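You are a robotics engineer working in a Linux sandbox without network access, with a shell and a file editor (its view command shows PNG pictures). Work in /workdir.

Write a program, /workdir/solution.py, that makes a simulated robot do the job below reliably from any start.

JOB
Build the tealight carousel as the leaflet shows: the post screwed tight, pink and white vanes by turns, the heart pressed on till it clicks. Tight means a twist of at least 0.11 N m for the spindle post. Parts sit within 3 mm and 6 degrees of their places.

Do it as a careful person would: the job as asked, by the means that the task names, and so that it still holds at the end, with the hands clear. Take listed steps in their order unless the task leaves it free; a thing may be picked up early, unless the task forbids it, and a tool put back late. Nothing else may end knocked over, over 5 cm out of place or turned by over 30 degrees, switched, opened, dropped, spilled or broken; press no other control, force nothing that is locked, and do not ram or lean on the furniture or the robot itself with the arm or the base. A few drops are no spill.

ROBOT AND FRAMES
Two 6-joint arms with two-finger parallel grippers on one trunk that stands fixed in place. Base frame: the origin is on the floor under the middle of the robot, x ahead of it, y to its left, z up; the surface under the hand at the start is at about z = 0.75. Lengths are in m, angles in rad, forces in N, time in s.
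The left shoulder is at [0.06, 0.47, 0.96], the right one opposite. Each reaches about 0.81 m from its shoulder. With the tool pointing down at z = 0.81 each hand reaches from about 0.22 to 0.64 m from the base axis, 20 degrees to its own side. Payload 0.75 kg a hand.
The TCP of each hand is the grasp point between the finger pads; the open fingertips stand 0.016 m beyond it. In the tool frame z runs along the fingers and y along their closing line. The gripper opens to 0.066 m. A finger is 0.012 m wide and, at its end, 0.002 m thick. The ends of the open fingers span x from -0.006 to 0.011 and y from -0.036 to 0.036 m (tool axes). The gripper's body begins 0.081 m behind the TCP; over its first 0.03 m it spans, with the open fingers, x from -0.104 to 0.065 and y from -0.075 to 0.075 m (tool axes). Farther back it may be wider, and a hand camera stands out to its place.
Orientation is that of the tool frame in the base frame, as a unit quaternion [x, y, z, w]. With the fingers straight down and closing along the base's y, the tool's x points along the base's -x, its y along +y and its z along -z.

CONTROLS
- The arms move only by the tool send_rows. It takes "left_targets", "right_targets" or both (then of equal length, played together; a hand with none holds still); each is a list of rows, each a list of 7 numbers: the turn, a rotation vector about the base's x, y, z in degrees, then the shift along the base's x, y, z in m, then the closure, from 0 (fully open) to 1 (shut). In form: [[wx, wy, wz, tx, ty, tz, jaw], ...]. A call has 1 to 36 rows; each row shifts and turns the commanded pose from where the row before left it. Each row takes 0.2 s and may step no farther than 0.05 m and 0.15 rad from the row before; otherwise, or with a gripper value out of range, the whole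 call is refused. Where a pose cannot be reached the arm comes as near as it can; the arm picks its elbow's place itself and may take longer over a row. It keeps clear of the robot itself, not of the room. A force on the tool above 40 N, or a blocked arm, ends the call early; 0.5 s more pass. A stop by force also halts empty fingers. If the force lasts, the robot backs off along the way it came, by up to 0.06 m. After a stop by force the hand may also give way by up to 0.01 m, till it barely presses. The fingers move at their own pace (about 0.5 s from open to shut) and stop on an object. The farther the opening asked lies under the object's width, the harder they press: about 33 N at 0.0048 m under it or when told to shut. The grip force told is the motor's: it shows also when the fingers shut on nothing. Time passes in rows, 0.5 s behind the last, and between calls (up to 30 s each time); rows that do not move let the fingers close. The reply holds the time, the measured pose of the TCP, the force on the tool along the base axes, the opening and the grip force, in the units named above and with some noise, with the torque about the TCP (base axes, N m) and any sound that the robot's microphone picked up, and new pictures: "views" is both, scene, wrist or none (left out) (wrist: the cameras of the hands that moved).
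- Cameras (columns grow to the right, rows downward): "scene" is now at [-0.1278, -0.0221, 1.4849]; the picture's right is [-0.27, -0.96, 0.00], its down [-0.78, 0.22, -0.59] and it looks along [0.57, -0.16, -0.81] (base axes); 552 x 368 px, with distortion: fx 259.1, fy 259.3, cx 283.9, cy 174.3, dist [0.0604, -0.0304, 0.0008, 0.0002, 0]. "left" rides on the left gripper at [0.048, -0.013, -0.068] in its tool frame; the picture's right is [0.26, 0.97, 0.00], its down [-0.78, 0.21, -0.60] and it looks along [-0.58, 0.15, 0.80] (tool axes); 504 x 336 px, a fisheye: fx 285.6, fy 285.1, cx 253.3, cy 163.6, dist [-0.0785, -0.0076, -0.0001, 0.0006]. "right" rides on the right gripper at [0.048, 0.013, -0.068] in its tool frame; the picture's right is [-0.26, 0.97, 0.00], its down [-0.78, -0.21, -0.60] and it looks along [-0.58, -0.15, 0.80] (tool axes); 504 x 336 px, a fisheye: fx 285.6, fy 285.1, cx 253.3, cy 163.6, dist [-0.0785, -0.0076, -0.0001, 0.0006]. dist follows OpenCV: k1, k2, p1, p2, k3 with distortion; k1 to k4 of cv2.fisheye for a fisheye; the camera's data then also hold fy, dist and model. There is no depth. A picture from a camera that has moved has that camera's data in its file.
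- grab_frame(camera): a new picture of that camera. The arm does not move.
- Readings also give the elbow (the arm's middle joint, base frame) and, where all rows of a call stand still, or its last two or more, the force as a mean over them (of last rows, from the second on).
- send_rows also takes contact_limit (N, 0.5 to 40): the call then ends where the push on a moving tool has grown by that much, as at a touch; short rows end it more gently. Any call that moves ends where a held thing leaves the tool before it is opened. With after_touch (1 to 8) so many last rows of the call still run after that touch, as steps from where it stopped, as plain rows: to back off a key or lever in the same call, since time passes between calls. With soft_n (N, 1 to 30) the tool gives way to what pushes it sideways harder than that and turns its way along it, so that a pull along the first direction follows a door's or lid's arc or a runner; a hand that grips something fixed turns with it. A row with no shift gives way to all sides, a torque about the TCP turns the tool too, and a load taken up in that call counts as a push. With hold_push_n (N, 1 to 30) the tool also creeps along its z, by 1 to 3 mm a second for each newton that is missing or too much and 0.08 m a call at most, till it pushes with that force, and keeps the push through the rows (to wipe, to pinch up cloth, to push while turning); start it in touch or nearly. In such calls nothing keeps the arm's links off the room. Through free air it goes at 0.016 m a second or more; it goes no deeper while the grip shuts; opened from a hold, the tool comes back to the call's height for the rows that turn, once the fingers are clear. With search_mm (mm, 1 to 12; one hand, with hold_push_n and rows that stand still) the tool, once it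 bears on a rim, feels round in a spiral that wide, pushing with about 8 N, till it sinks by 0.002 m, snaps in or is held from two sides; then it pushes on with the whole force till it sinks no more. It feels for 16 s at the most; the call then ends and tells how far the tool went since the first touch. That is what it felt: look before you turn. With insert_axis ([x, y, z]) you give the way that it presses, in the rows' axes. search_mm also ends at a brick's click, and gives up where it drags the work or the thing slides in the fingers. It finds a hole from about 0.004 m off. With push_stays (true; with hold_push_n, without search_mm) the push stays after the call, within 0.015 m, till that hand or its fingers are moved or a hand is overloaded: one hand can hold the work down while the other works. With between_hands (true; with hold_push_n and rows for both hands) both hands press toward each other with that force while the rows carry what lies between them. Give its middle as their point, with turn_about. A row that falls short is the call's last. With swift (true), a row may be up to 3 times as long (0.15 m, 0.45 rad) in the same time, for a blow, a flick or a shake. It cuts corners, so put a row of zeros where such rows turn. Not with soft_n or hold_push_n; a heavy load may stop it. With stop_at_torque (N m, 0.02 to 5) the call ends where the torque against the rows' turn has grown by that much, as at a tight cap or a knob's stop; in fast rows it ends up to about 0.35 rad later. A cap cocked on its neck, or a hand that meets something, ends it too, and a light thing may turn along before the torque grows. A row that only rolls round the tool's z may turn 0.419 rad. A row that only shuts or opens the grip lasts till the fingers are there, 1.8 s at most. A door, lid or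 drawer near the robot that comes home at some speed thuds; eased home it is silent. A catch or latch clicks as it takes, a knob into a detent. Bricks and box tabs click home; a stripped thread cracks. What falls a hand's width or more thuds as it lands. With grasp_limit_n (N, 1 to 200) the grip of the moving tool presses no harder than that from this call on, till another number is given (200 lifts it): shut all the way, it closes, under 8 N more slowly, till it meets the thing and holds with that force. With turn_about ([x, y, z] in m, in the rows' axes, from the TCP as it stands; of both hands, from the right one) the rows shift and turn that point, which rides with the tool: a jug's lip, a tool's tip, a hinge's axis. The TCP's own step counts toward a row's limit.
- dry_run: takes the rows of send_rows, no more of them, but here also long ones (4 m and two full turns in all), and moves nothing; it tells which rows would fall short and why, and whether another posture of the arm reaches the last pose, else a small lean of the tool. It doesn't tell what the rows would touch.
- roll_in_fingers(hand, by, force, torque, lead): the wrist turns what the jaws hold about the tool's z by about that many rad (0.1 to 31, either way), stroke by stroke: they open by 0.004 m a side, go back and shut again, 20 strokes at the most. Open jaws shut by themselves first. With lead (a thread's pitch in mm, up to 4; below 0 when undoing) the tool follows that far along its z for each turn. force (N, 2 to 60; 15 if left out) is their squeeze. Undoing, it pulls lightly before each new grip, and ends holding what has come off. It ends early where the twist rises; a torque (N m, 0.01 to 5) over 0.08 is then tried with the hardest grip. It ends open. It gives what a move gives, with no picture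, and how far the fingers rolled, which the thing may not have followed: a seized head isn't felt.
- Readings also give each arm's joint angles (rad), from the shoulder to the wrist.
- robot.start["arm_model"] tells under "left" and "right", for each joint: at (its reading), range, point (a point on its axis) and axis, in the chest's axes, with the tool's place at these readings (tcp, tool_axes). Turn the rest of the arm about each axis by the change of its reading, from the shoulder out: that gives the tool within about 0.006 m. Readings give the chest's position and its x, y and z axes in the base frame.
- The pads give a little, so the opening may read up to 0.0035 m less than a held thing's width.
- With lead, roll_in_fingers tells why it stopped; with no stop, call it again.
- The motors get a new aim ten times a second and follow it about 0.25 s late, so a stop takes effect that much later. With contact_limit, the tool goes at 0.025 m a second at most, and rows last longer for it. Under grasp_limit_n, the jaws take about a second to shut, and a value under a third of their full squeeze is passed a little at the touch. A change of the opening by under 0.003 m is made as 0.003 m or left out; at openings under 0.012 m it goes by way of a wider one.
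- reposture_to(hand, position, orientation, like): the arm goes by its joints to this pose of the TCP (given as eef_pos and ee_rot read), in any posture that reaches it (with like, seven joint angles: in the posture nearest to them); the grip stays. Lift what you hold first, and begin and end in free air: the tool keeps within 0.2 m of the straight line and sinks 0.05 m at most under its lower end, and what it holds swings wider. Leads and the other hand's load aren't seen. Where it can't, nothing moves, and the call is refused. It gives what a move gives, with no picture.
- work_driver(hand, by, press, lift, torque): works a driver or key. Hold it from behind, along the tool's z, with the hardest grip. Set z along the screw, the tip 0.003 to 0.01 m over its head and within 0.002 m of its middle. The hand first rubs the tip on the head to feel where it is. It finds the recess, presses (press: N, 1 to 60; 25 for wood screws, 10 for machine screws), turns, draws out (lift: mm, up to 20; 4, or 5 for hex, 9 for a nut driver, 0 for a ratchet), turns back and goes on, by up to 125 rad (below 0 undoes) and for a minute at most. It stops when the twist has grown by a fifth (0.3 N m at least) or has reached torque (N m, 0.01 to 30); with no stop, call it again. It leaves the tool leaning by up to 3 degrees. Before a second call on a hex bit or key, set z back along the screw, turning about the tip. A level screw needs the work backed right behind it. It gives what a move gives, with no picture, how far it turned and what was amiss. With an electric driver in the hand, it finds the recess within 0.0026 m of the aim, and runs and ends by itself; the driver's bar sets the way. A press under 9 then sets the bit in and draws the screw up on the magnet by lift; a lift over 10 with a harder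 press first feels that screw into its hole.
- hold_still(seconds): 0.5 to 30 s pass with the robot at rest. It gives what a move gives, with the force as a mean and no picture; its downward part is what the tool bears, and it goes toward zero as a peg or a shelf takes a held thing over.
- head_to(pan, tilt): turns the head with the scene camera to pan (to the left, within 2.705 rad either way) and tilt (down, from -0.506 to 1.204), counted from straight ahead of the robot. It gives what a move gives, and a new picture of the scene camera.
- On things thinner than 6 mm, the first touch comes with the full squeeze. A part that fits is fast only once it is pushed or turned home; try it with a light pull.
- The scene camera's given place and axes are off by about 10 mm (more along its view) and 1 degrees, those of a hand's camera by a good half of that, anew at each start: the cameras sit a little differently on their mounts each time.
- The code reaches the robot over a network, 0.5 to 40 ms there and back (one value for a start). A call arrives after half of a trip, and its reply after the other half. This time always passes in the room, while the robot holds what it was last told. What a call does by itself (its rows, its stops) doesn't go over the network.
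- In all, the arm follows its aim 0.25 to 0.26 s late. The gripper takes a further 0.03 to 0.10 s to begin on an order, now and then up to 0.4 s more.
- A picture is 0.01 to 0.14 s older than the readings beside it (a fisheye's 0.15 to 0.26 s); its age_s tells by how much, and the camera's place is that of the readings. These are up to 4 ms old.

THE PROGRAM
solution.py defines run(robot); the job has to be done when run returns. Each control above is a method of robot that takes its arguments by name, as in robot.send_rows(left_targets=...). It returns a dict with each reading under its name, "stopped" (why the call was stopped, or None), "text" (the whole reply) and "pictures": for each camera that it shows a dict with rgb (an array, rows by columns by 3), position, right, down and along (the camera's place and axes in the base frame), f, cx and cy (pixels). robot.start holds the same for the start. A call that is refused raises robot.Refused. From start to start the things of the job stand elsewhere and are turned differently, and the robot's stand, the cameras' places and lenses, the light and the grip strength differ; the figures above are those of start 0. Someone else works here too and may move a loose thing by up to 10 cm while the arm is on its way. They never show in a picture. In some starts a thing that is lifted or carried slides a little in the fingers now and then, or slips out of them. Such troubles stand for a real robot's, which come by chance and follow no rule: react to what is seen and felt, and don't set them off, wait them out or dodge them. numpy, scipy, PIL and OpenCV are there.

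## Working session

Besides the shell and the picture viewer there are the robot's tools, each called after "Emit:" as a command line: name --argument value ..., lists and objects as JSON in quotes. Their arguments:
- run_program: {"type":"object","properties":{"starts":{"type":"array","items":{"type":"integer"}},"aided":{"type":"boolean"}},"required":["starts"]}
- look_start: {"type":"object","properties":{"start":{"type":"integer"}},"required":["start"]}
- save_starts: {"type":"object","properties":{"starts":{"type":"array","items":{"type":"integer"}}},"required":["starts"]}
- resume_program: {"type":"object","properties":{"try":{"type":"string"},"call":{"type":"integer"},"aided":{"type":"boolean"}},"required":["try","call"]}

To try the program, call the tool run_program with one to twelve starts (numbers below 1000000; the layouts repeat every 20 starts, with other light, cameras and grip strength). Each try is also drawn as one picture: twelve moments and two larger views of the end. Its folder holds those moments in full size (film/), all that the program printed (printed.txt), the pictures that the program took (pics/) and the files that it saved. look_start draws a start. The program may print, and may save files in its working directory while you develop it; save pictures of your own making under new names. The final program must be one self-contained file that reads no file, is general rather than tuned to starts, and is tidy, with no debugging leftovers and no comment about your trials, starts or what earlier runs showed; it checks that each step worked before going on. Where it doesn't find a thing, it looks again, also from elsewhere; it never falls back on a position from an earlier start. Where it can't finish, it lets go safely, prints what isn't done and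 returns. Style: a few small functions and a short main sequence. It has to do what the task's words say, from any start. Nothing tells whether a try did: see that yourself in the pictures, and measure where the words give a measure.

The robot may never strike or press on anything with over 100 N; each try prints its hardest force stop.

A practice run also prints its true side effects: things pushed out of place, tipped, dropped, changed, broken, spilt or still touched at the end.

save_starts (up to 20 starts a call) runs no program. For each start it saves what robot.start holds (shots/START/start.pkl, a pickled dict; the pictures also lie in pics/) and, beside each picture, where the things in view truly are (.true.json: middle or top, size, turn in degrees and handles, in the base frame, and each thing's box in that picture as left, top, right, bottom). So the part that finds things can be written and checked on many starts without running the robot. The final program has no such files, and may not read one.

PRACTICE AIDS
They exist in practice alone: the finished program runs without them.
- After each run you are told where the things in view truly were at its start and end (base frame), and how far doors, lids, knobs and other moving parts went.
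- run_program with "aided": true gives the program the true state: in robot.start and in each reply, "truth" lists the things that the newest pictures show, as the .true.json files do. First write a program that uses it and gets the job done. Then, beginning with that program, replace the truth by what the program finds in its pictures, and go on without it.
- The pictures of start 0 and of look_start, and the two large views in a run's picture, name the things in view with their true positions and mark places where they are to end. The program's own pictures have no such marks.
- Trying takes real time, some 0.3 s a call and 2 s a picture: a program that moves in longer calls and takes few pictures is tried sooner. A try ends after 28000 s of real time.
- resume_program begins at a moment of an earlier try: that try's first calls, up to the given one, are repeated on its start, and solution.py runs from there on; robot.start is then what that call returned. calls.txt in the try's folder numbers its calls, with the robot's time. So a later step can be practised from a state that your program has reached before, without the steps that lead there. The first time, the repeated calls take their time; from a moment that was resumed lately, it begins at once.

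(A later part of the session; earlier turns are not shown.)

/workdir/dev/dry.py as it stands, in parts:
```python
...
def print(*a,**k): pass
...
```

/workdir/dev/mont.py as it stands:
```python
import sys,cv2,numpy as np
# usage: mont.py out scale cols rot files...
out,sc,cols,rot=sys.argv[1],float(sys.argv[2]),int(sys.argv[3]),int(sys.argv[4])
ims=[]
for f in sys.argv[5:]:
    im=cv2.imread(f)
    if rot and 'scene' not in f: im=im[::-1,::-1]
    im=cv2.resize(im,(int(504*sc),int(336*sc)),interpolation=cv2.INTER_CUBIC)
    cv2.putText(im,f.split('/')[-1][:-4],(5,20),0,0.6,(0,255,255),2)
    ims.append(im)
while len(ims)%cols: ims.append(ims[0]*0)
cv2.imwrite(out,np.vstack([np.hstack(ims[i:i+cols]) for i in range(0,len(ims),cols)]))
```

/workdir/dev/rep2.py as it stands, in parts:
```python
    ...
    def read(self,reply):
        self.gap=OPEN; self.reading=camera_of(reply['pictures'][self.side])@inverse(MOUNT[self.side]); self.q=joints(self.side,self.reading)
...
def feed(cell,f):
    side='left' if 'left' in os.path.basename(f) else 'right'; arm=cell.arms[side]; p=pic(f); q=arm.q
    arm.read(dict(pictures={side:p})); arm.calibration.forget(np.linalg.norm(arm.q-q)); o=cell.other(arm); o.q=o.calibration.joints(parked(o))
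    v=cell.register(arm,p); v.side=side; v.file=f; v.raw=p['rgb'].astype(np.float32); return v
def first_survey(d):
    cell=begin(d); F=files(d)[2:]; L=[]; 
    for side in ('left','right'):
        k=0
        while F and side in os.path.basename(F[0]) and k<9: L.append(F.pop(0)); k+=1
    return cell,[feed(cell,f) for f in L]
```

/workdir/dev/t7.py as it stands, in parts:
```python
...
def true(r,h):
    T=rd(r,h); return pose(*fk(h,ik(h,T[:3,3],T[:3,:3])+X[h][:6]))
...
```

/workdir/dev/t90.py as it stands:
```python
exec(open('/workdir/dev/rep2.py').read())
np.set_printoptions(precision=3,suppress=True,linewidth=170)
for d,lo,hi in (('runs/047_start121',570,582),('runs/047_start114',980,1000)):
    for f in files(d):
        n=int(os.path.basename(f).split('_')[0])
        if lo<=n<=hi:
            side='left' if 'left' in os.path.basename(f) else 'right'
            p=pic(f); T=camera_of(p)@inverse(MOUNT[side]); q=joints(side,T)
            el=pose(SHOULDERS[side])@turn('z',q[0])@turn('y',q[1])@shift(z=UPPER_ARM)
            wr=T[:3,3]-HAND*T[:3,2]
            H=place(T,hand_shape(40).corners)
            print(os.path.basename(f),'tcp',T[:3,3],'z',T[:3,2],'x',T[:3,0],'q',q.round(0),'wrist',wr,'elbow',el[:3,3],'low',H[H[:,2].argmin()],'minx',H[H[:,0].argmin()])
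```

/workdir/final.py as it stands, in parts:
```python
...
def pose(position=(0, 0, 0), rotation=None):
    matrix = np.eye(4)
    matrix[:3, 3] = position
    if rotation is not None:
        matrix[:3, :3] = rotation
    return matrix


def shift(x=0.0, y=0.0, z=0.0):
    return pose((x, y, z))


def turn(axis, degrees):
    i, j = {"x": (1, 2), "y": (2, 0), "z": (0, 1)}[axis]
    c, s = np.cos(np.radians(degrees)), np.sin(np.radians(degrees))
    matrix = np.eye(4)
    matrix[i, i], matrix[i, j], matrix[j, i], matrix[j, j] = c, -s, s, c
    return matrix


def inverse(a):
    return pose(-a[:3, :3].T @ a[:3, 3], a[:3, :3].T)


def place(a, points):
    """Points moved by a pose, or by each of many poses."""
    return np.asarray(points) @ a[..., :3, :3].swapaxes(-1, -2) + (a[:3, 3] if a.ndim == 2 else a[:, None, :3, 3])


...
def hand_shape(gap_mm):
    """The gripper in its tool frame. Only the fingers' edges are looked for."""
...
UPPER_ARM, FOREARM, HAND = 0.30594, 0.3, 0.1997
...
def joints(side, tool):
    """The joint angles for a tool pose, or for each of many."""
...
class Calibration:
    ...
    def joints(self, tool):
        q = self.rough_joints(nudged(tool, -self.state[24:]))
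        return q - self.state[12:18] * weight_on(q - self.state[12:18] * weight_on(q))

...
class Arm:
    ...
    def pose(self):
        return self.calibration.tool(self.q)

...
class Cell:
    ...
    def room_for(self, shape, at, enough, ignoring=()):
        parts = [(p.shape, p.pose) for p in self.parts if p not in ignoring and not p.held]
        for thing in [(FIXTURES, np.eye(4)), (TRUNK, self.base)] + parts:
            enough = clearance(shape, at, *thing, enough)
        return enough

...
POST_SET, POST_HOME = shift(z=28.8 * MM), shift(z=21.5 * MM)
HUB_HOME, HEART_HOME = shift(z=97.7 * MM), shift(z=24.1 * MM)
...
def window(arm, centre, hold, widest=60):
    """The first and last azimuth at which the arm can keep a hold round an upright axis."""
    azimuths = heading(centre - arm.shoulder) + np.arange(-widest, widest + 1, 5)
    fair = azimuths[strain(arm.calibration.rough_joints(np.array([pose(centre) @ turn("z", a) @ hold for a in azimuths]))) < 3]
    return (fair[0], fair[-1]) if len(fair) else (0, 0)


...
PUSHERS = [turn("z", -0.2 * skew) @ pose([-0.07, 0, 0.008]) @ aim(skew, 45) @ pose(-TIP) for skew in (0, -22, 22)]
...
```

View /workdir/v/a.png

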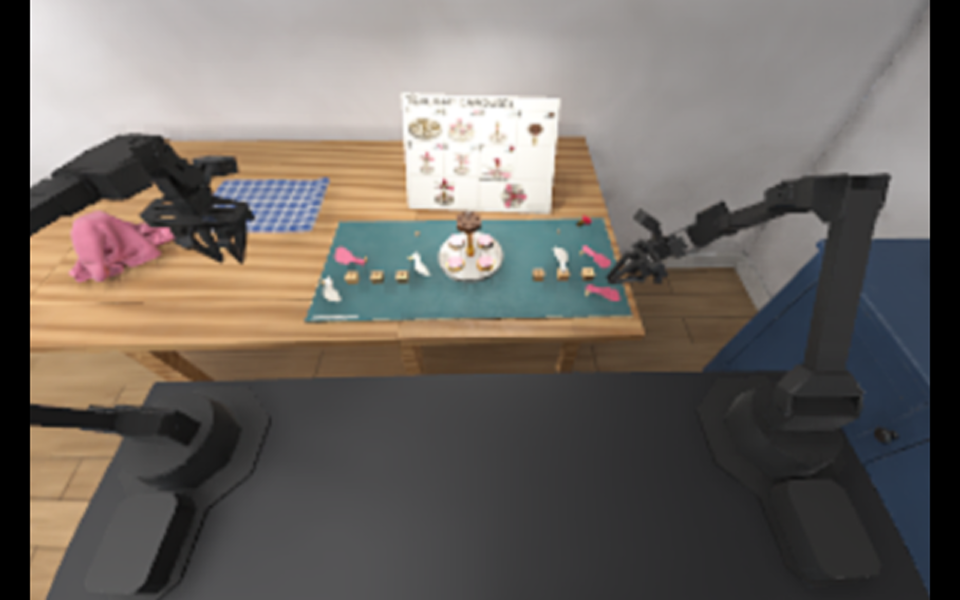

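```bash
cd /workdir; export OMP_NUM_THREADS=1; sed -i "s/(('runs\/047_start121',570,582),('runs\/047_start114',980,1000))/(('runs\/047_start121',556,600),('runs\/047_start114',955,1025))/" dev/t90.py; python dev/t90.py | cut -c1-150; awk 'NR>=895 && NR<=960 {d=$2-p; p=$2; printf "%s:%.1f%s ", $1,d,($4=="send_rows"?"":"R")}' runs/047_start114/calls.txt; echo;  awk 'NR>=500 && NR<=545 {d=$2-p; p=$2; printf "%s:%.1f%s ", $1,d,($4=="send_rows"?"":"R")}' runs/047_start121/calls.txt
```

```text
560_right.png tcp [ 0.433 -0.305  0.827] z [-0.594  0.166 -0.787] x [-0.586  0.582  0.564] q [15. 55. 65. 18. 93. 50.] wrist [ 0.552 -0.338  0.984] el
562_right.png tcp [ 0.411 -0.247  0.826] z [ 0.647 -0.483 -0.59 ] x [-0.48  -0.859  0.178] q [ 55.  43. 100. -65.  63.  35.] wrist [ 0.282 -0.151  0.9
568_right.png tcp [ 0.381 -0.227  0.812] z [ 0.638 -0.491 -0.593] x [-0.474 -0.858  0.2  ] q [ 60.  45.  99. -61.  65.  36.] wrist [ 0.254 -0.129  0.9
570_right.png tcp [ 0.424 -0.332  0.826] z [-0.22   0.329 -0.918] x [ 0.046 -0.937 -0.347] q [ 10.  37.  93.  24.  62. -99.] wrist [ 0.468 -0.398  1.0
573_right.png tcp [ 0.415 -0.27   0.846] z [ 0.112 -0.352 -0.929] x [ 0.741 -0.593  0.314] q [ 39.  37.  88. -22.  65. -89.] wrist [ 0.393 -0.2    1.0
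576_right.png tcp [ 0.424 -0.306  0.807] z [-0.203  0.819 -0.537] x [-0.341 -0.573 -0.745] q [   0.   49.   96.   60.   71. -116.] wrist [ 0.464 -0.47
591_left.png tcp [0.442 0.104 0.9  ] z [ 0.318 -0.023 -0.948] x [-0.815  0.505 -0.285] q [-49.  41.  69.  15.  58. -25.] wrist [0.378 0.108 1.09 ] elb
593_left.png tcp [0.388 0.014 0.869] z [ 0.484  0.154 -0.861] x [-0.749  0.582 -0.317] q [-65.  56.  52.  32.  71. -41.] wrist [ 0.292 -0.017  1.041] 
595_left.png tcp [0.402 0.022 0.892] z [ 0.237 -0.14  -0.961] x [-0.945 -0.262 -0.195] q [-55.  47.  59.   8.  59. -72.] wrist [0.354 0.05  1.084] elb
597_left.png tcp [0.343 0.168 0.947] z [-0.122  0.192 -0.974] x [-0.642  0.733  0.225] q [-48.  33.  71.   2.  89.   1.] wrist [0.367 0.129 1.142] elb
599_left.png tcp [0.345 0.325 0.944] z [-0.164 -0.037 -0.986] x [-0.964 -0.206  0.168] q [-23.  13. 100.  -6.  75. -34.] wrist [0.378 0.333 1.141] elb
957_left.png tcp [0.479 0.1   0.948] z [-0.19  -0.624 -0.758] x [-0.289  0.773 -0.564] q [-28.  48.  55. -42.  73.  60.] wrist [0.517 0.225 1.1  ] elb
957_right.png tcp [ 0.461 -0.042  0.963] z [ 0.278  0.267 -0.923] x [-0.66  -0.645 -0.385] q [47. 44. 53. -2. 61.  3.] wrist [ 0.406 -0.096  1.147] el
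961_left.png tcp [0.578 0.342 0.825] z [-0.22  -0.271 -0.937] x [ 0.468  0.814 -0.345] q [ -8.  65.  40. -17.  86. 116.] wrist [0.622 0.396 1.012] elb
964_left.png tcp [0.516 0.293 0.831] z [ 0.469  0.114 -0.876] x [-0.794  0.489 -0.361] q [-29.  38.  93.  37.  33. -30.] wrist [0.422 0.27  1.006] elb
974_left.png tcp [0.538 0.296 0.836] z [ 0.463  0.126 -0.877] x [-0.787  0.513 -0.342] q [-27.  40.  88.  34.  35. -23.] wrist [0.446 0.271 1.011] elb
976_left.png tcp [0.354 0.29  0.828] z [ 0.478  0.656 -0.584] x [-0.808  0.59   0.002] q [-57.  41. 105.  53.  72. -56.] wrist [0.258 0.159 0.945] elb
982_left.png tcp [0.337 0.257 0.82 ] z [ 0.481  0.654 -0.585] x [-0.808  0.589 -0.006] q [-62.  44. 100.  49.  74. -57.] wrist [0.241 0.127 0.936] elb
984_left.png tcp [0.401 0.273 0.833] z [-0.31   0.308 -0.899] x [ 0.399 -0.817 -0.417] q [ -33.   47.   75.    5.   84. -152.] wrist [0.463 0.211 1.01
1014_left.png tcp [0.355 0.009 0.91 ] z [ 0.342 -0.036 -0.939] x [-0.816  0.485 -0.316] q [-63.  45.  60.  19.  65. -41.] wrist [0.287 0.016 1.098] el
1016_left.png tcp [0.402 0.101 0.873] z [ 0.233 -0.35  -0.907] x [-0.059  0.926 -0.372] q [-45.  33.  90.  -8.  33.  45.] wrist [0.355 0.171 1.054] el
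1018_left.png tcp [ 0.377 -0.027  0.925] z [ 0.418  0.013 -0.908] x [-0.701 -0.632 -0.331] q [ -65.   56.   39.   23.   76. -108.] wrist [ 0.294 -0.03
1020_left.png tcp [0.333 0.022 0.938] z [-0.024  0.131 -0.991] x [-0.576  0.808  0.12 ] q [-60.  55.  36.   3.  97.  -5.] wrist [ 0.338 -0.004  1.135]
1022_left.png tcp [0.377 0.348 0.94 ] z [-0.135  0.147 -0.98 ] x [-0.816  0.545  0.194] q [-24.  19.  94.   5.  78.   9.] wrist [0.404 0.318 1.136] el
1024_left.png tcp [0.535 0.339 0.949] z [-0.171  0.303 -0.937] x [-0.227  0.914  0.337] q [-21.  53.  39.  13. 104.  56.] wrist [0.569 0.279 1.136] el
895:1894.3 896:0.8 897:3.0 898:0.8 899:1.0 900:5.6 901:0.7 902:1.1 903:2.2 904:1.5 905:1.3 906:1.4 907:1.3 908:0.9 909:2.6 910:0.7 911:3.0 912:0.7 913:2.2 914:1.6 915:0.9 916:2.3 917:0.9 918:0.8 919:6.2 920:0.7 921:1.9 922:7.9 923:1.9 924:2.5 925:1.1 926:0.9R 927:1.1 928:2.4 929:0.8R 930:0.8 931:2.4 932:0.7 933:1.2 934:0.9R 935:0.7 936:2.3 937:0.8 938:1.8 939:0.9R 940:0.7 941:1.3 942:0.9R 943:0.7 944:1.2 945:0.8R 946:0.8 947:2.5 948:0.7 949:2.9 950:0.7 951:3.4 952:0.7 953:6.3 954:0.7 955:4.4 956:0.8 957:3.2 958:0.8 959:2.6 960:0.8 
500:1076.6 501:1.3 502:1.3 503:1.0 504:2.5 505:0.7 506:5.5 507:0.7 508:2.2 509:1.6 510:0.9 511:2.3 512:0.9 513:0.7 514:6.9 515:0.7 516:1.5 517:3.1 518:0.7 519:1.1 520:5.2 521:0.7 522:1.2 523:2.3 524:1.4 525:1.3 526:1.5 527:1.4 528:0.7 529:0.7R 530:0.7 531:2.6 532:4.7 533:0.9 534:3.4 535:0.7 536:2.3 537:0.7 538:3.1 539:0.7 540:3.5 541:0.7 542:3.1 543:0.7 544:2.3 545:0.7 
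```

```bash
cd /workdir; export OMP_NUM_THREADS=1; python - <<'E'
import json,glob
for n in (1,14):
    d=json.load(open(glob.glob('shots/%d/pics/*scene.true.json'%n)[0]))
    print(n, str(d)[:1500])
E
rm -f v/*.png; python dev/mont.py v/a.png 1.5 2 0 runs/047_start121/pics/568_right.png runs/047_start121/pics/570_right.png runs/047_start121/pics/573_right.png runs/047_start121/pics/576_right.png
```

```text
1 {'time_s': 0.0, 'things': [{'name': 'pink tealight', 'centre': [0.353, 0.184, 0.77], 'size': [0.038, 0.038, 0.023], 'yaw': -138.0, 'tilt': 0, 'foot_top_z': [0.759, 0.782], 'box': [242, 171, 252, 181]}, {'name': 'pink tealight', 'centre': [0.387, 0.061, 0.77], 'size': [0.038, 0.038, 0.023], 'yaw': -32.0, 'tilt': 0, 'foot_top_z': [0.759, 0.782], 'box': [275, 166, 285, 176]}, {'name': 'pink tealight', 'centre': [0.375, -0.016, 0.77], 'size': [0.038, 0.038, 0.023], 'yaw': 121.0, 'tilt': 0, 'foot_top_z': [0.759, 0.782], 'box': [295, 169, 305, 179]}, {'name': 'pink tealight', 'centre': [0.335, -0.115, 0.766], 'size': [0.038, 0.038, 0.023], 'yaw': -76.0, 'tilt': 18, 'foot_top_z': [0.748, 0.784], 'box': [321, 179, 332, 191]}, {'name': 'rotor hub', 'centre': [0.394, -0.226, 0.768], 'size': [0.057, 0.066, 0.018], 'yaw': -92.0, 'tilt': 0, 'foot_top_z': [0.759, 0.777], 'box': [348, 166, 365, 182]}, {'name': 'pink vane', 'centre': [0.54, -0.14, 0.77], 'size': [0.08, 0.037, 0.031], 'yaw': 167.0, 'tilt': 75, 'foot_top_z': [0.744, 0.796], 'box': [329, 136, 336, 152]}, {'name': 'white vane', 'centre': [0.508, 0.171, 0.77], 'size': [0.08, 0.037, 0.031], 'yaw': -157.0, 'tilt': 75, 'foot_top_z': [0.744, 0.796], 'box': [250, 137, 262, 152]}, {'name': 'pink vane', 'centre': [0.539, 0.346, 0.77], 'size': [0.08, 0.037, 0.031], 'yaw': 68.0, 'tilt': 75, 'foot_top_z': [0.744, 0.796], 'box':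 [206, 130, 225, 142]}, {'name': 'white vane', 'centre': [0.506, -0.197, 0.78], 'size': [0.08, 0.037, 0.031], 'yaw
14 {'time_s': 0.0, 'things': [{'name': 'pink tealight', 'centre': [0.35, 0.12, 0.77], 'size': [0.038, 0.038, 0.023], 'yaw': -90.0, 'tilt': 0, 'foot_top_z': [0.759, 0.782], 'box': [225, 242, 239, 255]}, {'name': 'pink tealight', 'centre': [0.29, 0.08, 0.767], 'size': [0.038, 0.038, 0.023], 'yaw': -172.0, 'tilt': 22, 'foot_top_z': [0.749, 0.786], 'box': [238, 259, 252, 274]}, {'name': 'pink tealight', 'centre': [0.292, -0.074, 0.768], 'size': [0.038, 0.038, 0.023], 'yaw': 50.0, 'tilt': 25, 'foot_top_z': [0.746, 0.79], 'box': [292, 255, 305, 269]}, {'name': 'pink tealight', 'centre': [0.381, -0.145, 0.77], 'size': [0.038, 0.038, 0.023], 'yaw': 83.0, 'tilt': 0, 'foot_top_z': [0.759, 0.782], 'box': [312, 228, 324, 241]}, {'name': 'rotor hub', 'centre': [0.636, -0.33, 0.768], 'size': [0.057, 0.066, 0.018], 'yaw': -70.0, 'tilt': 0, 'foot_top_z': [0.759, 0.777], 'box': [346, 167, 365, 181]}, {'name': 'pink vane', 'centre': [0.479, -0.131, 0.77], 'size': [0.08, 0.037, 0.031], 'yaw': 1.0, 'tilt': 75, 'foot_top_z': [0.744, 0.796], 'box': [302, 197, 315, 220]}, {'name': 'white vane', 'centre': [0.515, 0.137, 0.77], 'size': [0.08, 0.037, 0.031], 'yaw': 73.0, 'tilt': 75, 'foot_top_z': [0.744, 0.796], 'box': [217, 198, 242, 211]}, {'name': 'pink vane', 'centre': [0.456, 0.217, 0.78], 'size': [0.08, 0.037, 0.031], 'yaw': 0.0, 'tilt': 2, 'foot_top_z': [0.763, 0.797], 'box': [197, 207, 211, 230]}, {'name': 'white vane', 'centre': [0.507, -0.249, 0.766], 'size': [0.08, 0.037, 0.031], 'yaw': -24.0,
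```

View /workdir/v/a.png

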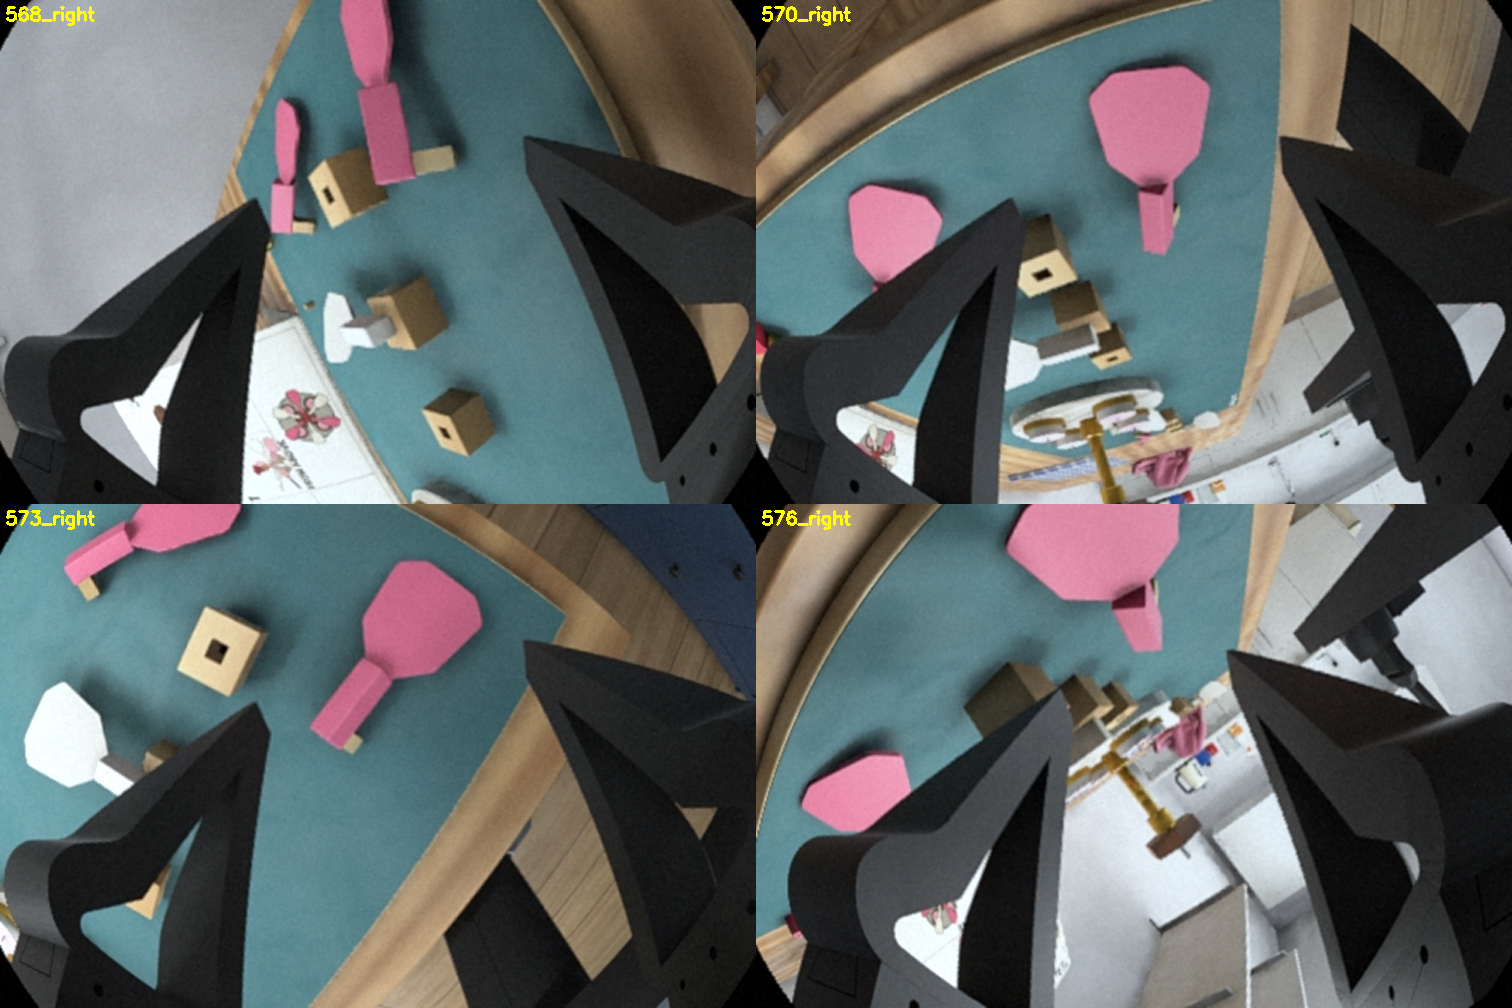

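```bash
cd /workdir; export OMP_NUM_THREADS=1; cat > dev/t91.py <<'E'
exec(open('/workdir/dev/rep2.py').read())
np.set_printoptions(precision=3,suppress=True,linewidth=170)
d='runs/047_start121'
cell,views=first_survey(d); cell.parts=[cell.plinth]
for n in ('570','573','576'):
    v=feed(cell,d+'/pics/%s_right.png'%n); print(n,v.found.support)
arm=cell.arms['right']; T=arm.pose
for k in (0,0.038,0.05):
    G=T@shift(z=k); H=place(G,hand_shape(21).corners); o=H[:,2].argsort()[:5]
    print(k,'tcp',G[:3,3]*1000,'low',(H[o]*1000).round(0).tolist(), (hand_shape(21).corners[o]*1000).round(0).tolist(), cell.room_for(hand_shape(21),G,0.02))
print('base',inverse(cell.base)[:3,3])
d='runs/047_start114'
cell,views=first_survey(d); cell.parts=[cell.plinth]
print('base',inverse(cell.base)[:3,3])
arm=cell.arms['left']; centre=(POST_HOME@HUB_HOME)[:3,3]
for pusher in PUSHERS:
    first,last=window(arm,centre,pusher,75); print('window',first,last)
    for a in np.arange(first-5,last+6,10):
        G=pose(centre)@turn('z',a)@pusher
        print('  ',round(a),arm.calibration.joints(G).round(0),arm.calibration.joints(G@shift(z=-0.055)).round(0),arm.calibration.joints(G@shift(z=-0.1)).round(0), (inverse(cell.base)@G@shift(z=-HAND))[:3,3])
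E
python dev/t91.py
```

```text
570 0.55668193
573 0.78234035
576 0.46566388
0 tcp [-111.427 -343.042   51.161] low [[-102.0, -438.0, 30.0], [-106.0, -336.0, 32.0], [-108.0, -336.0, 33.0], [-43.0, -425.0, 35.0], [-79.0, -392.0, 36.0]] [[63.0, -26.0, -70.0], [8.0, -12.0, 15.0], [8.0, -10.0, 15.0], [28.0, -75.0, -72.0], [24.0, -40.0, -39.0]] 0.02
0.038 tcp [-118.042 -311.176   31.543] low [[-108.0, -406.0, 10.0], [-113.0, -304.0, 12.0], [-115.0, -304.0, 13.0], [-50.0, -393.0, 15.0], [-86.0, -360.0, 17.0]] [[63.0, -26.0, -70.0], [8.0, -12.0, 15.0], [8.0, -10.0, 15.0], [28.0, -75.0, -72.0], [24.0, -40.0, -39.0]] 0.012303248395364424
0.05 tcp [-120.131 -301.114   25.348] low [[-110.0, -396.0, 4.0], [-115.0, -294.0, 6.0], [-117.0, -294.0, 7.0], [-52.0, -383.0, 9.0], [-88.0, -350.0, 11.0]] [[63.0, -26.0, -70.0], [8.0, -12.0, 15.0], [8.0, -10.0, 15.0], [28.0, -75.0, -72.0], [24.0, -40.0, -39.0]] 0.008311508875928611
base [0.545 0.061 0.759]
base [ 0.49  -0.01   0.759]
window -109.41587775726934 10.584122242730658
   -114 [-31.  78.   9. -39.  89.  84.] [-27.  79.  -0. -40.  98.  80.] [-24.  76.  -0. -41. 102.  80.] [0.576 0.192 1.04 ]
   -104 [-31.  62.  41. -41.  71.  87.] [-27.  57.  42. -40.  76.  87.] [-24.  54.  41. -40.  81.  87.] [0.54  0.203 1.04 ]
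   -94 [-33.  53.  57. -43.  57.  85.] [-29.  47.  61. -42.  62.  86.] [-25.  43.  62. -41.  67.  86.] [0.502 0.209 1.04 ]
   -84 [-35.  47.  69. -46.  45.  81.] [-31.  40.  74. -44.  50.  81.] [-28.  34.  76. -43.  54.  81.] [0.464 0.208 1.04 ]
   -74 [-38.  42.  77. -46.  34.  74.] [-35.  34.  83. -45.  37.  74.] [-32.  27.  87. -43.  41.  73.] [0.426 0.2   1.04 ]
   -64 [-42.  39.  83. -42.  23.  61.] [-40.  30.  90. -40.  26.  60.] [-38.  22.  94. -37.  29.  58.] [0.391 0.186 1.04 ]
   -54 [-47.  37.  86. -22.  14.  31.] [-46.  27.  94. -20.  16.  30.] [-46.  19.  98. -17.  20.  28.] [0.359 0.165 1.04 ]
   -44 [-52.  37.  86.  26.  13. -26.] [-53.  27.  94.  25.  16. -25.] [-53.  19.  99.  23.  19. -23.] [0.33 0.14 1.04]
   -34 [-57.  39.  84.  52.  21. -61.] [-59.  29.  91.  49.  24. -60.] [-61.  22.  95.  47.  28. -57.] [0.306 0.11  1.04 ]
   -24 [-61.  42.  79.  57.  32. -75.] [-64.  33.  85.  55.  36. -75.] [-67.  26.  89.  53.  39. -74.] [0.288 0.076 1.04 ]
   -14 [-65.  46.  71.  57.  43. -83.] [-68.  38.  76.  55.  48. -83.] [-72.  33.  79.  54.  52. -83.] [0.276 0.04  1.04 ]
   -4 [-67.  52.  60.  55.  55. -87.] [-71.  46.  64.  54.  60. -88.] [-75.  41.  65.  53.  64. -88.] [0.271 0.002 1.04 ]
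   6 [-69.  60.  45.  52.  68. -90.] [-73.  55.  47.  51.  73. -90.] [-76.  52.  46.  51.  78. -90.] [ 0.272 -0.036  1.04 ]
   16 [-70.  73.  20.  50.  84. -89.] [-73.  71.  16.  50.  91. -87.] [-77.  76.  -0.  51. 101. -81.] [ 0.28  -0.074  1.04 ]
window -99.41587775726934 20.584122242730658
   -104 [-31.  83.  -0. -40.  98.  85.] [-27.  79.  -0. -40. 103.  85.] [-24.  76.  -0. -41. 107.  85.] [0.577 0.187 1.04 ]
   -94 [-32.  63.  40. -41.  76.  92.] [-28.  59.  38. -40.  83.  91.] [-24.  58.  34. -40.  88.  90.] [0.541 0.2   1.04 ]
   -84 [-33.  54.  56. -43.  63.  90.] [-29.  49.  58. -42.  68.  90.] [-25.  45.  57. -41.  73.  89.] [0.504 0.205 1.04 ]
   -74 [-35.  48.  68. -46.  51.  86.] [-31.  41.  71. -44.  56.  86.] [-28.  36.  73. -43.  60.  86.] [0.467 0.204 1.04 ]
   -64 [-38.  43.  76. -47.  39.  80.] [-35.  35.  81. -46.  44.  80.] [-32.  29.  84. -44.  48.  79.] [0.43  0.197 1.04 ]
   -54 [-42.  40.  82. -46.  28.  70.] [-40.  31.  88. -44.  32.  69.] [-37.  24.  92. -42.  36.  68.] [0.395 0.184 1.04 ]
   -44 [-47.  38.  85. -36.  18.  51.] [-45.  28.  92. -34.  21.  49.] [-44.  20.  97. -31.  24.  47.] [0.362 0.164 1.04 ]
   -34 [-52.  38.  85.   0.  13.   5.] [-52.  28.  93.   0.  15.   5.] [-52.  20.  98.   1.  18.   4.] [0.334 0.139 1.04 ]
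   -24 [-57.  39.  83.  40.  17. -44.] [-58.  29.  91.  38.  19. -43.] [-59.  21.  96.  36.  22. -41.] [0.311 0.11  1.04 ]
   -14 [-61.  42.  78.  53.  27. -65.] [-63.  33.  85.  51.  30. -65.] [-66.  25.  90.  49.  33. -64.] [0.293 0.077 1.04 ]
   -4 [-64.  46.  71.  55.  38. -76.] [-67.  38.  77.  54.  41. -76.] [-70.  32.  81.  53.  45. -76.] [0.28  0.041 1.04 ]
   6 [-67.  52.  60.  54.  50. -81.] [-70.  45.  65.  53.  53. -82.] [-74.  39.  68.  52.  57. -82.] [0.275 0.004 1.04 ]
   16 [-68.  60.  46.  52.  62. -84.] [-72.  53.  50.  51.  67. -85.] [-76.  49.  51.  51.  71. -85.] [ 0.275 -0.034  1.04 ]
   26 [-69.  72.  22.  50.  78. -84.] [-73.  67.  24.  50.  83. -84.] [-76.  65.  22.  50.  88. -83.] [ 0.283 -0.07   1.04 ]
window -119.41587775726934 0.5841222427306576
   -124 [-31.  76.  13. -39.  82.  79.] [-27.  72.  14. -39.  87.  80.] [-24.  72.   8. -39.  94.  77.] [0.573 0.189 1.04 ]
   -114 [-32.  61.  42. -41.  65.  82.] [-28.  55.  46. -40.  69.  83.] [-25.  51.  47. -40.  73.  83.] [0.537 0.201 1.04 ]
   -104 [-33.  53.  58. -43.  52.  79.] [-30.  46.  63. -42.  56.  80.] [-26.  41.  65. -41.  60.  80.] [0.5   0.206 1.04 ]
   -94 [-36.  47.  69. -44.  40.  74.] [-32.  39.  75. -43.  43.  75.] [-29.  33.  78. -42.  47.  75.] [0.462 0.204 1.04 ]
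   -84 [-39.  43.  77. -42.  29.  65.] [-36.  33.  84. -41.  32.  65.] [-34.  26.  88. -39.  35.  64.] [0.425 0.196 1.04 ]
   -74 [-43.  40.  82. -32.  18.  46.] [-41.  30.  90. -31.  21.  45.] [-40.  22.  95. -28.  24.  43.] [0.39  0.181 1.04 ]
   -64 [-48.  38.  85.   3.  13.   2.] [-48.  28.  93.   3.  15.   2.] [-47.  20.  98.   3.  18.   1.] [0.359 0.161 1.04 ]
   -54 [-52.  38.  85.  43.  17. -48.] [-54.  28.  93.  41.  19. -47.] [-55.  20.  97.  38.  23. -44.] [0.331 0.136 1.04 ]
   -44 [-57.  39.  83.  57.  26. -71.] [-60.  30.  89.  54.  30. -70.] [-62.  23.  93.  52.  34. -68.] [0.308 0.106 1.04 ]
   -34 [-61.  42.  77.  59.  38. -82.] [-65.  34.  83.  57.  42. -81.] [-68.  28.  86.  55.  46. -80.] [0.291 0.073 1.04 ]
   -24 [-65.  47.  69.  57.  49. -88.] [-69.  40.  73.  55.  54. -88.] [-72.  35.  75.  54.  58. -88.] [0.279 0.037 1.04 ]
   -14 [-67.  53.  59.  55.  61. -92.] [-71.  47.  61.  53.  66. -92.] [-75.  44.  61.  52.  71. -92.] [ 0.274 -0.001  1.04 ]
   -4 [-69.  61.  43.  52.  74. -94.] [-73.  57.  43.  51.  80. -94.] [-76.  55.  40.  51.  85. -93.] [ 0.276 -0.038  1.04 ]
   6 [-69.  74.  17.  50.  90. -93.] [-73.  79.  -0.  51. 102. -86.] [-76.  76.  -0.  52. 106. -86.] [ 0.284 -0.075  1.04 ]
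```

```bash
cd /workdir; cat dev/wrap.py | head -60; cat dev/driver.py | head -50
```

```text
exec(open('/workdir/dev/lib.py').read())
T0=time.time()
def log(*a): print(*a,file=open('log.txt','a'))
ROBOT=None
def note(*a):
    log('[%d %.0fs %.0fr]'%(ROBOT.n,ROBOT.last['time'],time.time()-T0),*[np.round(x,2) if isinstance(x,np.ndarray) else (round(x,4) if isinstance(x,float) else x) for x in a])
NS=[0]
import traceback
def show(cell,views,part,found,shape):
    NS[0]+=1; os.makedirs('fits',exist_ok=True); d=difference(found.pose,part.pose)
    note('   fit %03d'%NS[0],part.kind.name,'sup %.2f n %d'%(found.support,found.count),d[:3]*1000,np.degrees(d[3:]).round(1),'sd',np.sqrt(np.diag(found.doubt))[:3]*1000)
    scr=[(BOARD,np.eye(4))]+[(p.shape,p.pose) for p in cell.parts if p is not part]
    if views: pickle.dump(([(v.key,v.pose,[(round(s.gapmm),a) for s,a in v.screens if hasattr(s,'gapmm')]) for v in views],part.kind.name,part.pose,found.pose,[(p.kind.name,p.pose) for p in cell.parts if p is not part]),open('fits/%03d.pkl'%NS[0],'wb'))
    if views: cv2.imwrite('fits/%03d.jpg'%NS[0],np.hstack([draw(v,[(shape,found.pose)],3,(480,400),scr) for v in sorted(views,key=lambda v:np.linalg.norm(v.pose[:3,3]-part.middle)*(len(views)>4))[:4]]))
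class Rec:
    """counts calls and keeps the replies"""
    def __init__(s,robot,n=0):
        global ROBOT; ROBOT=s
        s.r=robot; s.start=robot.start; s.Refused=robot.Refused; s.n=n; s.last=robot.start; s.truth={}
    def __getattr__(s,k):
        if k.startswith('__'): raise AttributeError(k)
        f=getattr(s.r,k)
        def g(*a,**kw):
            s.n+=1; r=f(*a,**kw)
            if 'time' in r: s.last=r
            if k=='send_rows': pickle.dump((s.n,kw,{x:y for x,y in r.items() if x not in('pictures','text')}),open('calls.pkl','ab'))
            if r.get('stopped'): note('STOPPED',r['stopped'])
            for key in r:
                if 'heard' in key and r[key]: note('SOUND',key,r[key])
            return r
        return g
def checkpoint(cell,name=''):
    A={h:({k:v for k,v in a.__dict__.items() if k not in('robot','calibration','reply')},a.calibration.__dict__) for h,a in cell.arms.items()}
    P=[(p.kind.name,p.at,p.on and (p.on.side if p.held else cell.parts.index(p.on)),p.fitted,p.grasp) for p in cell.parts]
    P=[x[:4]+(x[4] and tuple(x[4]),) for x in P]
    pickle.dump((ROBOT.n,inverse(cell.base),A,P),open('ck_%d.pkl'%ROBOT.n,'wb')); note('CHECKPOINT',name)
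def restore(robot,path):
    n,board,A,P=pickle.load(open(path,'rb')); cell=Cell.__new__(Cell); cell.robot=Rec(robot,n) if robot else None; cell.base=inverse(board); cell.arms={}
    for h,(a,c) in A.items():
        arm=cell.arms[h]=Arm.__new__(Arm); arm.__dict__.update(a); arm.robot=cell.robot; arm.reply=robot and robot.start
        arm.clicked=False; arm.mishaps=getattr(arm,'mishaps',[])
        if not hasattr(arm,'stray'): arm.stray=np.zeros(6); arm.unsure=np.pad(arm.unsure,((0,0),(0,1),(0,1)))
        arm.calibration=Calibration.__new__(Calibration); arm.calibration.__dict__.update(c)
    cell.parts=[]
    cell.parts=[Part(KINDS[x[0]],x[1]) for x in P]; cell.plinth=cell.parts[0]
    for p,(k,at,h,f,g) in zip(cell.parts,P): p.on=cell.parts[h] if isinstance(h,int) else cell.arms.get(h); p.fitted=f; p.grasp=g and Grasp(*g)
    return cell
def truth(cell,name,reply=None):
    """true poses (board frame needs plinth centre) of things of that name in the last reply"""
    return [(t['centre'],t['yaw'],t['tilt']) for t in (reply or ROBOT.last).get('truth',[]) if name in t['name']]
def named(cell,name): return [p for p in cell.parts if p.kind.name==name]
def said(arm): return [l for l in arm.reply['text'].split('\n') if not l.startswith(('left_','right_','left joints','right joints','chest','head','time'))]
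_hs=hand_shape
def hand_shape(g): s=_hs(g); s.gapmm=g; return s
_vi=View.__init__
def _vi2(self,picture,*a): _vi(self,picture,*a); self.key=(np.round(picture['position'],4).tolist(),int(picture['rgb'].sum()))
View.__init__=_vi2
def load_fit(d,k):
    V,name,prior,found,others=pickle.load(open(d+'/fits/%03d.pkl'%k,'rb')); out=[]; J={f:json.load(open(f)) for f in glob.glob(d+'/pics/*t.json')}
    for key,at,hands in V:
exec(open('/workdir/dev/wrap.py').read())
_run = run
PEND = {}
class Enough(Exception): pass
def inject(n, DROP):
    """emulated slips: the fingers open in mid carry"""
    global pick
    rng = np.random.default_rng(n); _pick = pick; _send = Arm.send; count = {}
    def pick(cell, part, carry):
        PEND.clear(); key = part.kind.name.split()[-1]; chance, most = DROP.get(key, (0, 0))
        usual = any(angle(part.pose[2, :3], rest[2, :3]) < 30 for rest in part.kind.rests) or key == 'vane'
        if rng.random() < chance and count.get(key, 0) < most and usual and carry.final:
            count[key] = count.get(key, 0) + 1
            PEND.update(part=part, phase=rng.choice([1, 2, 3], p=[0.15, 0.7, 0.15]), count=0, cell=cell)
        _pick(cell, part, carry)
    def send(self, commands, **options):
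        if time.time() - T0 > LIMIT: raise Enough
        if PEND and PEND['part'].on is self and len(commands) > 3 and not options:
            PEND['count'] += 1
            if PEND['count'] == PEND['phase']:
                part, phase, cell = PEND['part'], PEND['phase'], PEND['cell']; PEND.clear()
                k = max(1, int(len(commands) * rng.uniform(0.3, 1)))
                _send(self, commands[:k]); jaw = self.jaw
                if part.kind.name == 'tealight' and rng.random() < 0.7:
                    for lean in (75, -75, 60, -60):
                        tool = shift(z=0.05) @ self.pose @ turn('y', lean)
                        if angle((tool @ part.at)[:3, 2], UP) > 55 and np.isfinite(strain(self.calibration.joints(tool))) and cell.visit(self, [tool]): break
                at = part.middle * 1000
                self.jaw = max(0, 1 - (self.gap + 0.01) / OPEN); _send(self, [self.command] * 4)
                self.jaw = jaw; _send(self, [self.command] * 4)
                self.relax()
                note('DROPPED', part.kind.name, 'phase', phase, at, 'gap', self.gap)
                raise Trouble('it slipped out')
        return _send(self, commands, **options)
    Arm.send = send
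_find_parts = find_parts
def find_parts(views, known, fallen):
    found = _find_parts(views, known, fallen)
    pickle.dump(([(v.key, v.pose, [(round(s.gapmm), a) for s, a in v.screens if hasattr(s, 'gapmm')]) for v in views],
                 [(p.kind.name, p.pose, p.fitted) for p in known], [(p.kind.name, p.pose) for p in found], ROBOT.last.get('truth')), open('stock_%d.pkl' % ROBOT.n, 'wb'))
    return found
_take_stock = take_stock
MISSING = [0]
def take_stock(cell):
    _take_stock(cell)
    note('ODD', [(p.kind.name, np.round(p.middle * 1000).tolist(), int(angle(p.pose[:3, 2], UP))) for p in cell.parts[1:] if not p.fitted and
                 (on_plinth(cell, p) or 'vane' not in p.kind.name and all(angle(p.pose[2, :3], r[2, :3]) > 12 for r in p.kind.rests))])
    if len(cell.parts) < 14:
        note('MISSING', [k.name for k in KINDS.values() if sum(p.kind is k for p in cell.parts) < k.count])
        MISSING[0] += 1
```

```bash
cd /workdir; export OMP_NUM_THREADS=1; python - <<'E'
import json,glob,numpy as np
for n in range(20):
    d=json.load(open(glob.glob('shots/%d/pics/*scene.true.json'%n)[0]))['things']
    pl=[t for t in d if 'plinth' in t['name']][0]; c=np.array(pl['centre'][:2])
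    near=sorted((round(1000*min(np.linalg.norm(np.array(t['centre'][:2])-c-s) for s in ([-.115,-.3],[-.11,-.38]))),t['name']) for t in d)[:2]
    print(n,c,pl['yaw'],near)
E
python - <<'E'
import re,glob,numpy as np
F=[]
for f in glob.glob('/workdir/runs/03[458]_*/log.txt')+glob.glob('/workdir/runs/04[1245]_*/log.txt'):
    for l in open(f):
        if ' trim ' in l:
            m=re.findall(r'\[([^\[\]]*)\]',l)
            try: F.append([np.linalg.norm([float(x) for x in m[-1].split()]),np.linalg.norm([float(x) for x in m[-2].split()])])
            except Exception as e: pass
F=np.array(F); print(len(F),np.percentile(F[:,0],[50,90,99,99.9,100]))
E
grep -h STOPPED runs/0[34]*/log.txt | cut -c1-120 | sed 's/row [0-9]*/row/' | awk '{$1="";$2="";$3="";print}' | sort | uniq -c | sort -rn | head; grep -l "40 N" runs/0[34]*/printed.txt
```

```text
0 [ 0.49  -0.065] -90.0 [(24, 'heart finial'), (69, 'pink vane')]
1 [0.54  0.035] -90.0 [(50, 'rotor hub'), (106, 'pink vane')]
2 [0.49  0.035] -90.0 [(106, 'white vane'), (119, 'pink tealight')]
3 [ 0.54  -0.015] -90.0 [(64, 'pink vane'), (106, 'white vane')]
4 [0.49  0.085] -90.0 [(33, 'pink vane'), (90, 'heart finial')]
5 [0.49  0.035] -90.0 [(2, 'pink vane'), (106, 'white vane')]
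6 [0.49  0.035] -90.0 [(106, 'white vane'), (109, 'pink vane')]
7 [ 0.54  -0.015] -90.0 [(51, 'heart finial'), (106, 'white vane')]
8 [ 0.54  -0.065] -90.0 [(41, 'pink vane'), (153, 'pink vane')]
9 [0.49  0.085] -90.0 [(29, 'pink vane'), (106, 'white vane')]
10 [0.49  0.035] -90.0 [(74, 'white vane'), (130, 'pink tealight')]
11 [ 0.49  -0.015] -90.0 [(39, 'pink vane'), (67, 'white vane')]
12 [ 0.49  -0.065] -90.0 [(30, 'heart finial'), (64, 'pink vane')]
13 [ 0.54  -0.015] -90.0 [(19, 'pink vane'), (91, 'white vane')]
14 [ 0.49  -0.015] -90.0 [(104, 'pink vane'), (148, 'white vane')]
15 [0.54  0.035] -90.0 [(106, 'white vane'), (120, 'heart finial')]
16 [0.49  0.085] -90.0 [(37, 'pink vane'), (106, 'white vane')]
17 [0.49  0.085] -90.0 [(81, 'pink vane'), (90, 'white vane')]
18 [ 0.49  -0.015] -90.0 [(66, 'rotor hub'), (106, 'white vane')]
19 [0.49  0.035] -90.0 [(30, 'pink vane'), (106, 'white vane')]
8759 [ 3.82753184  9.42401188 15.06301971 19.40540767 24.26314077]
     29    STOPPED stopped in row (right hand): it sank and bears again, or is held from two sides; the command
     28    STOPPED stopped in row (left hand): it sank and bears again, or is held from two sides; the commande
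      7    STOPPED stopped in row (left hand): it sank and bears again, or is held from two sides; the command
      5    STOPPED stopped in row (right hand): it sank and bears again, or is held from two sides; the comman
      2    STOPPED stopped in row (right hand): it sank and bears again, or is held from two sides; the commande
      1    STOPPED stopped in row (right hand): the held thing left the tool; the commanded pose is now the measu
      1    STOPPED stopped in row (right hand): the held thing left the tool; the commanded pose is now the meas
      1    STOPPED stopped in row (right hand): the held thing left the tool; the commanded pose is now the mea
      1    STOPPED stopped in row (right hand): the held thing left the tool; the commanded pose is now the m
      1    STOPPED stopped in row (right hand): the force on the tool passed its limit at 43 N (the readings ar
runs/047_start114/printed.txt
runs/047_start121/printed.txt
```

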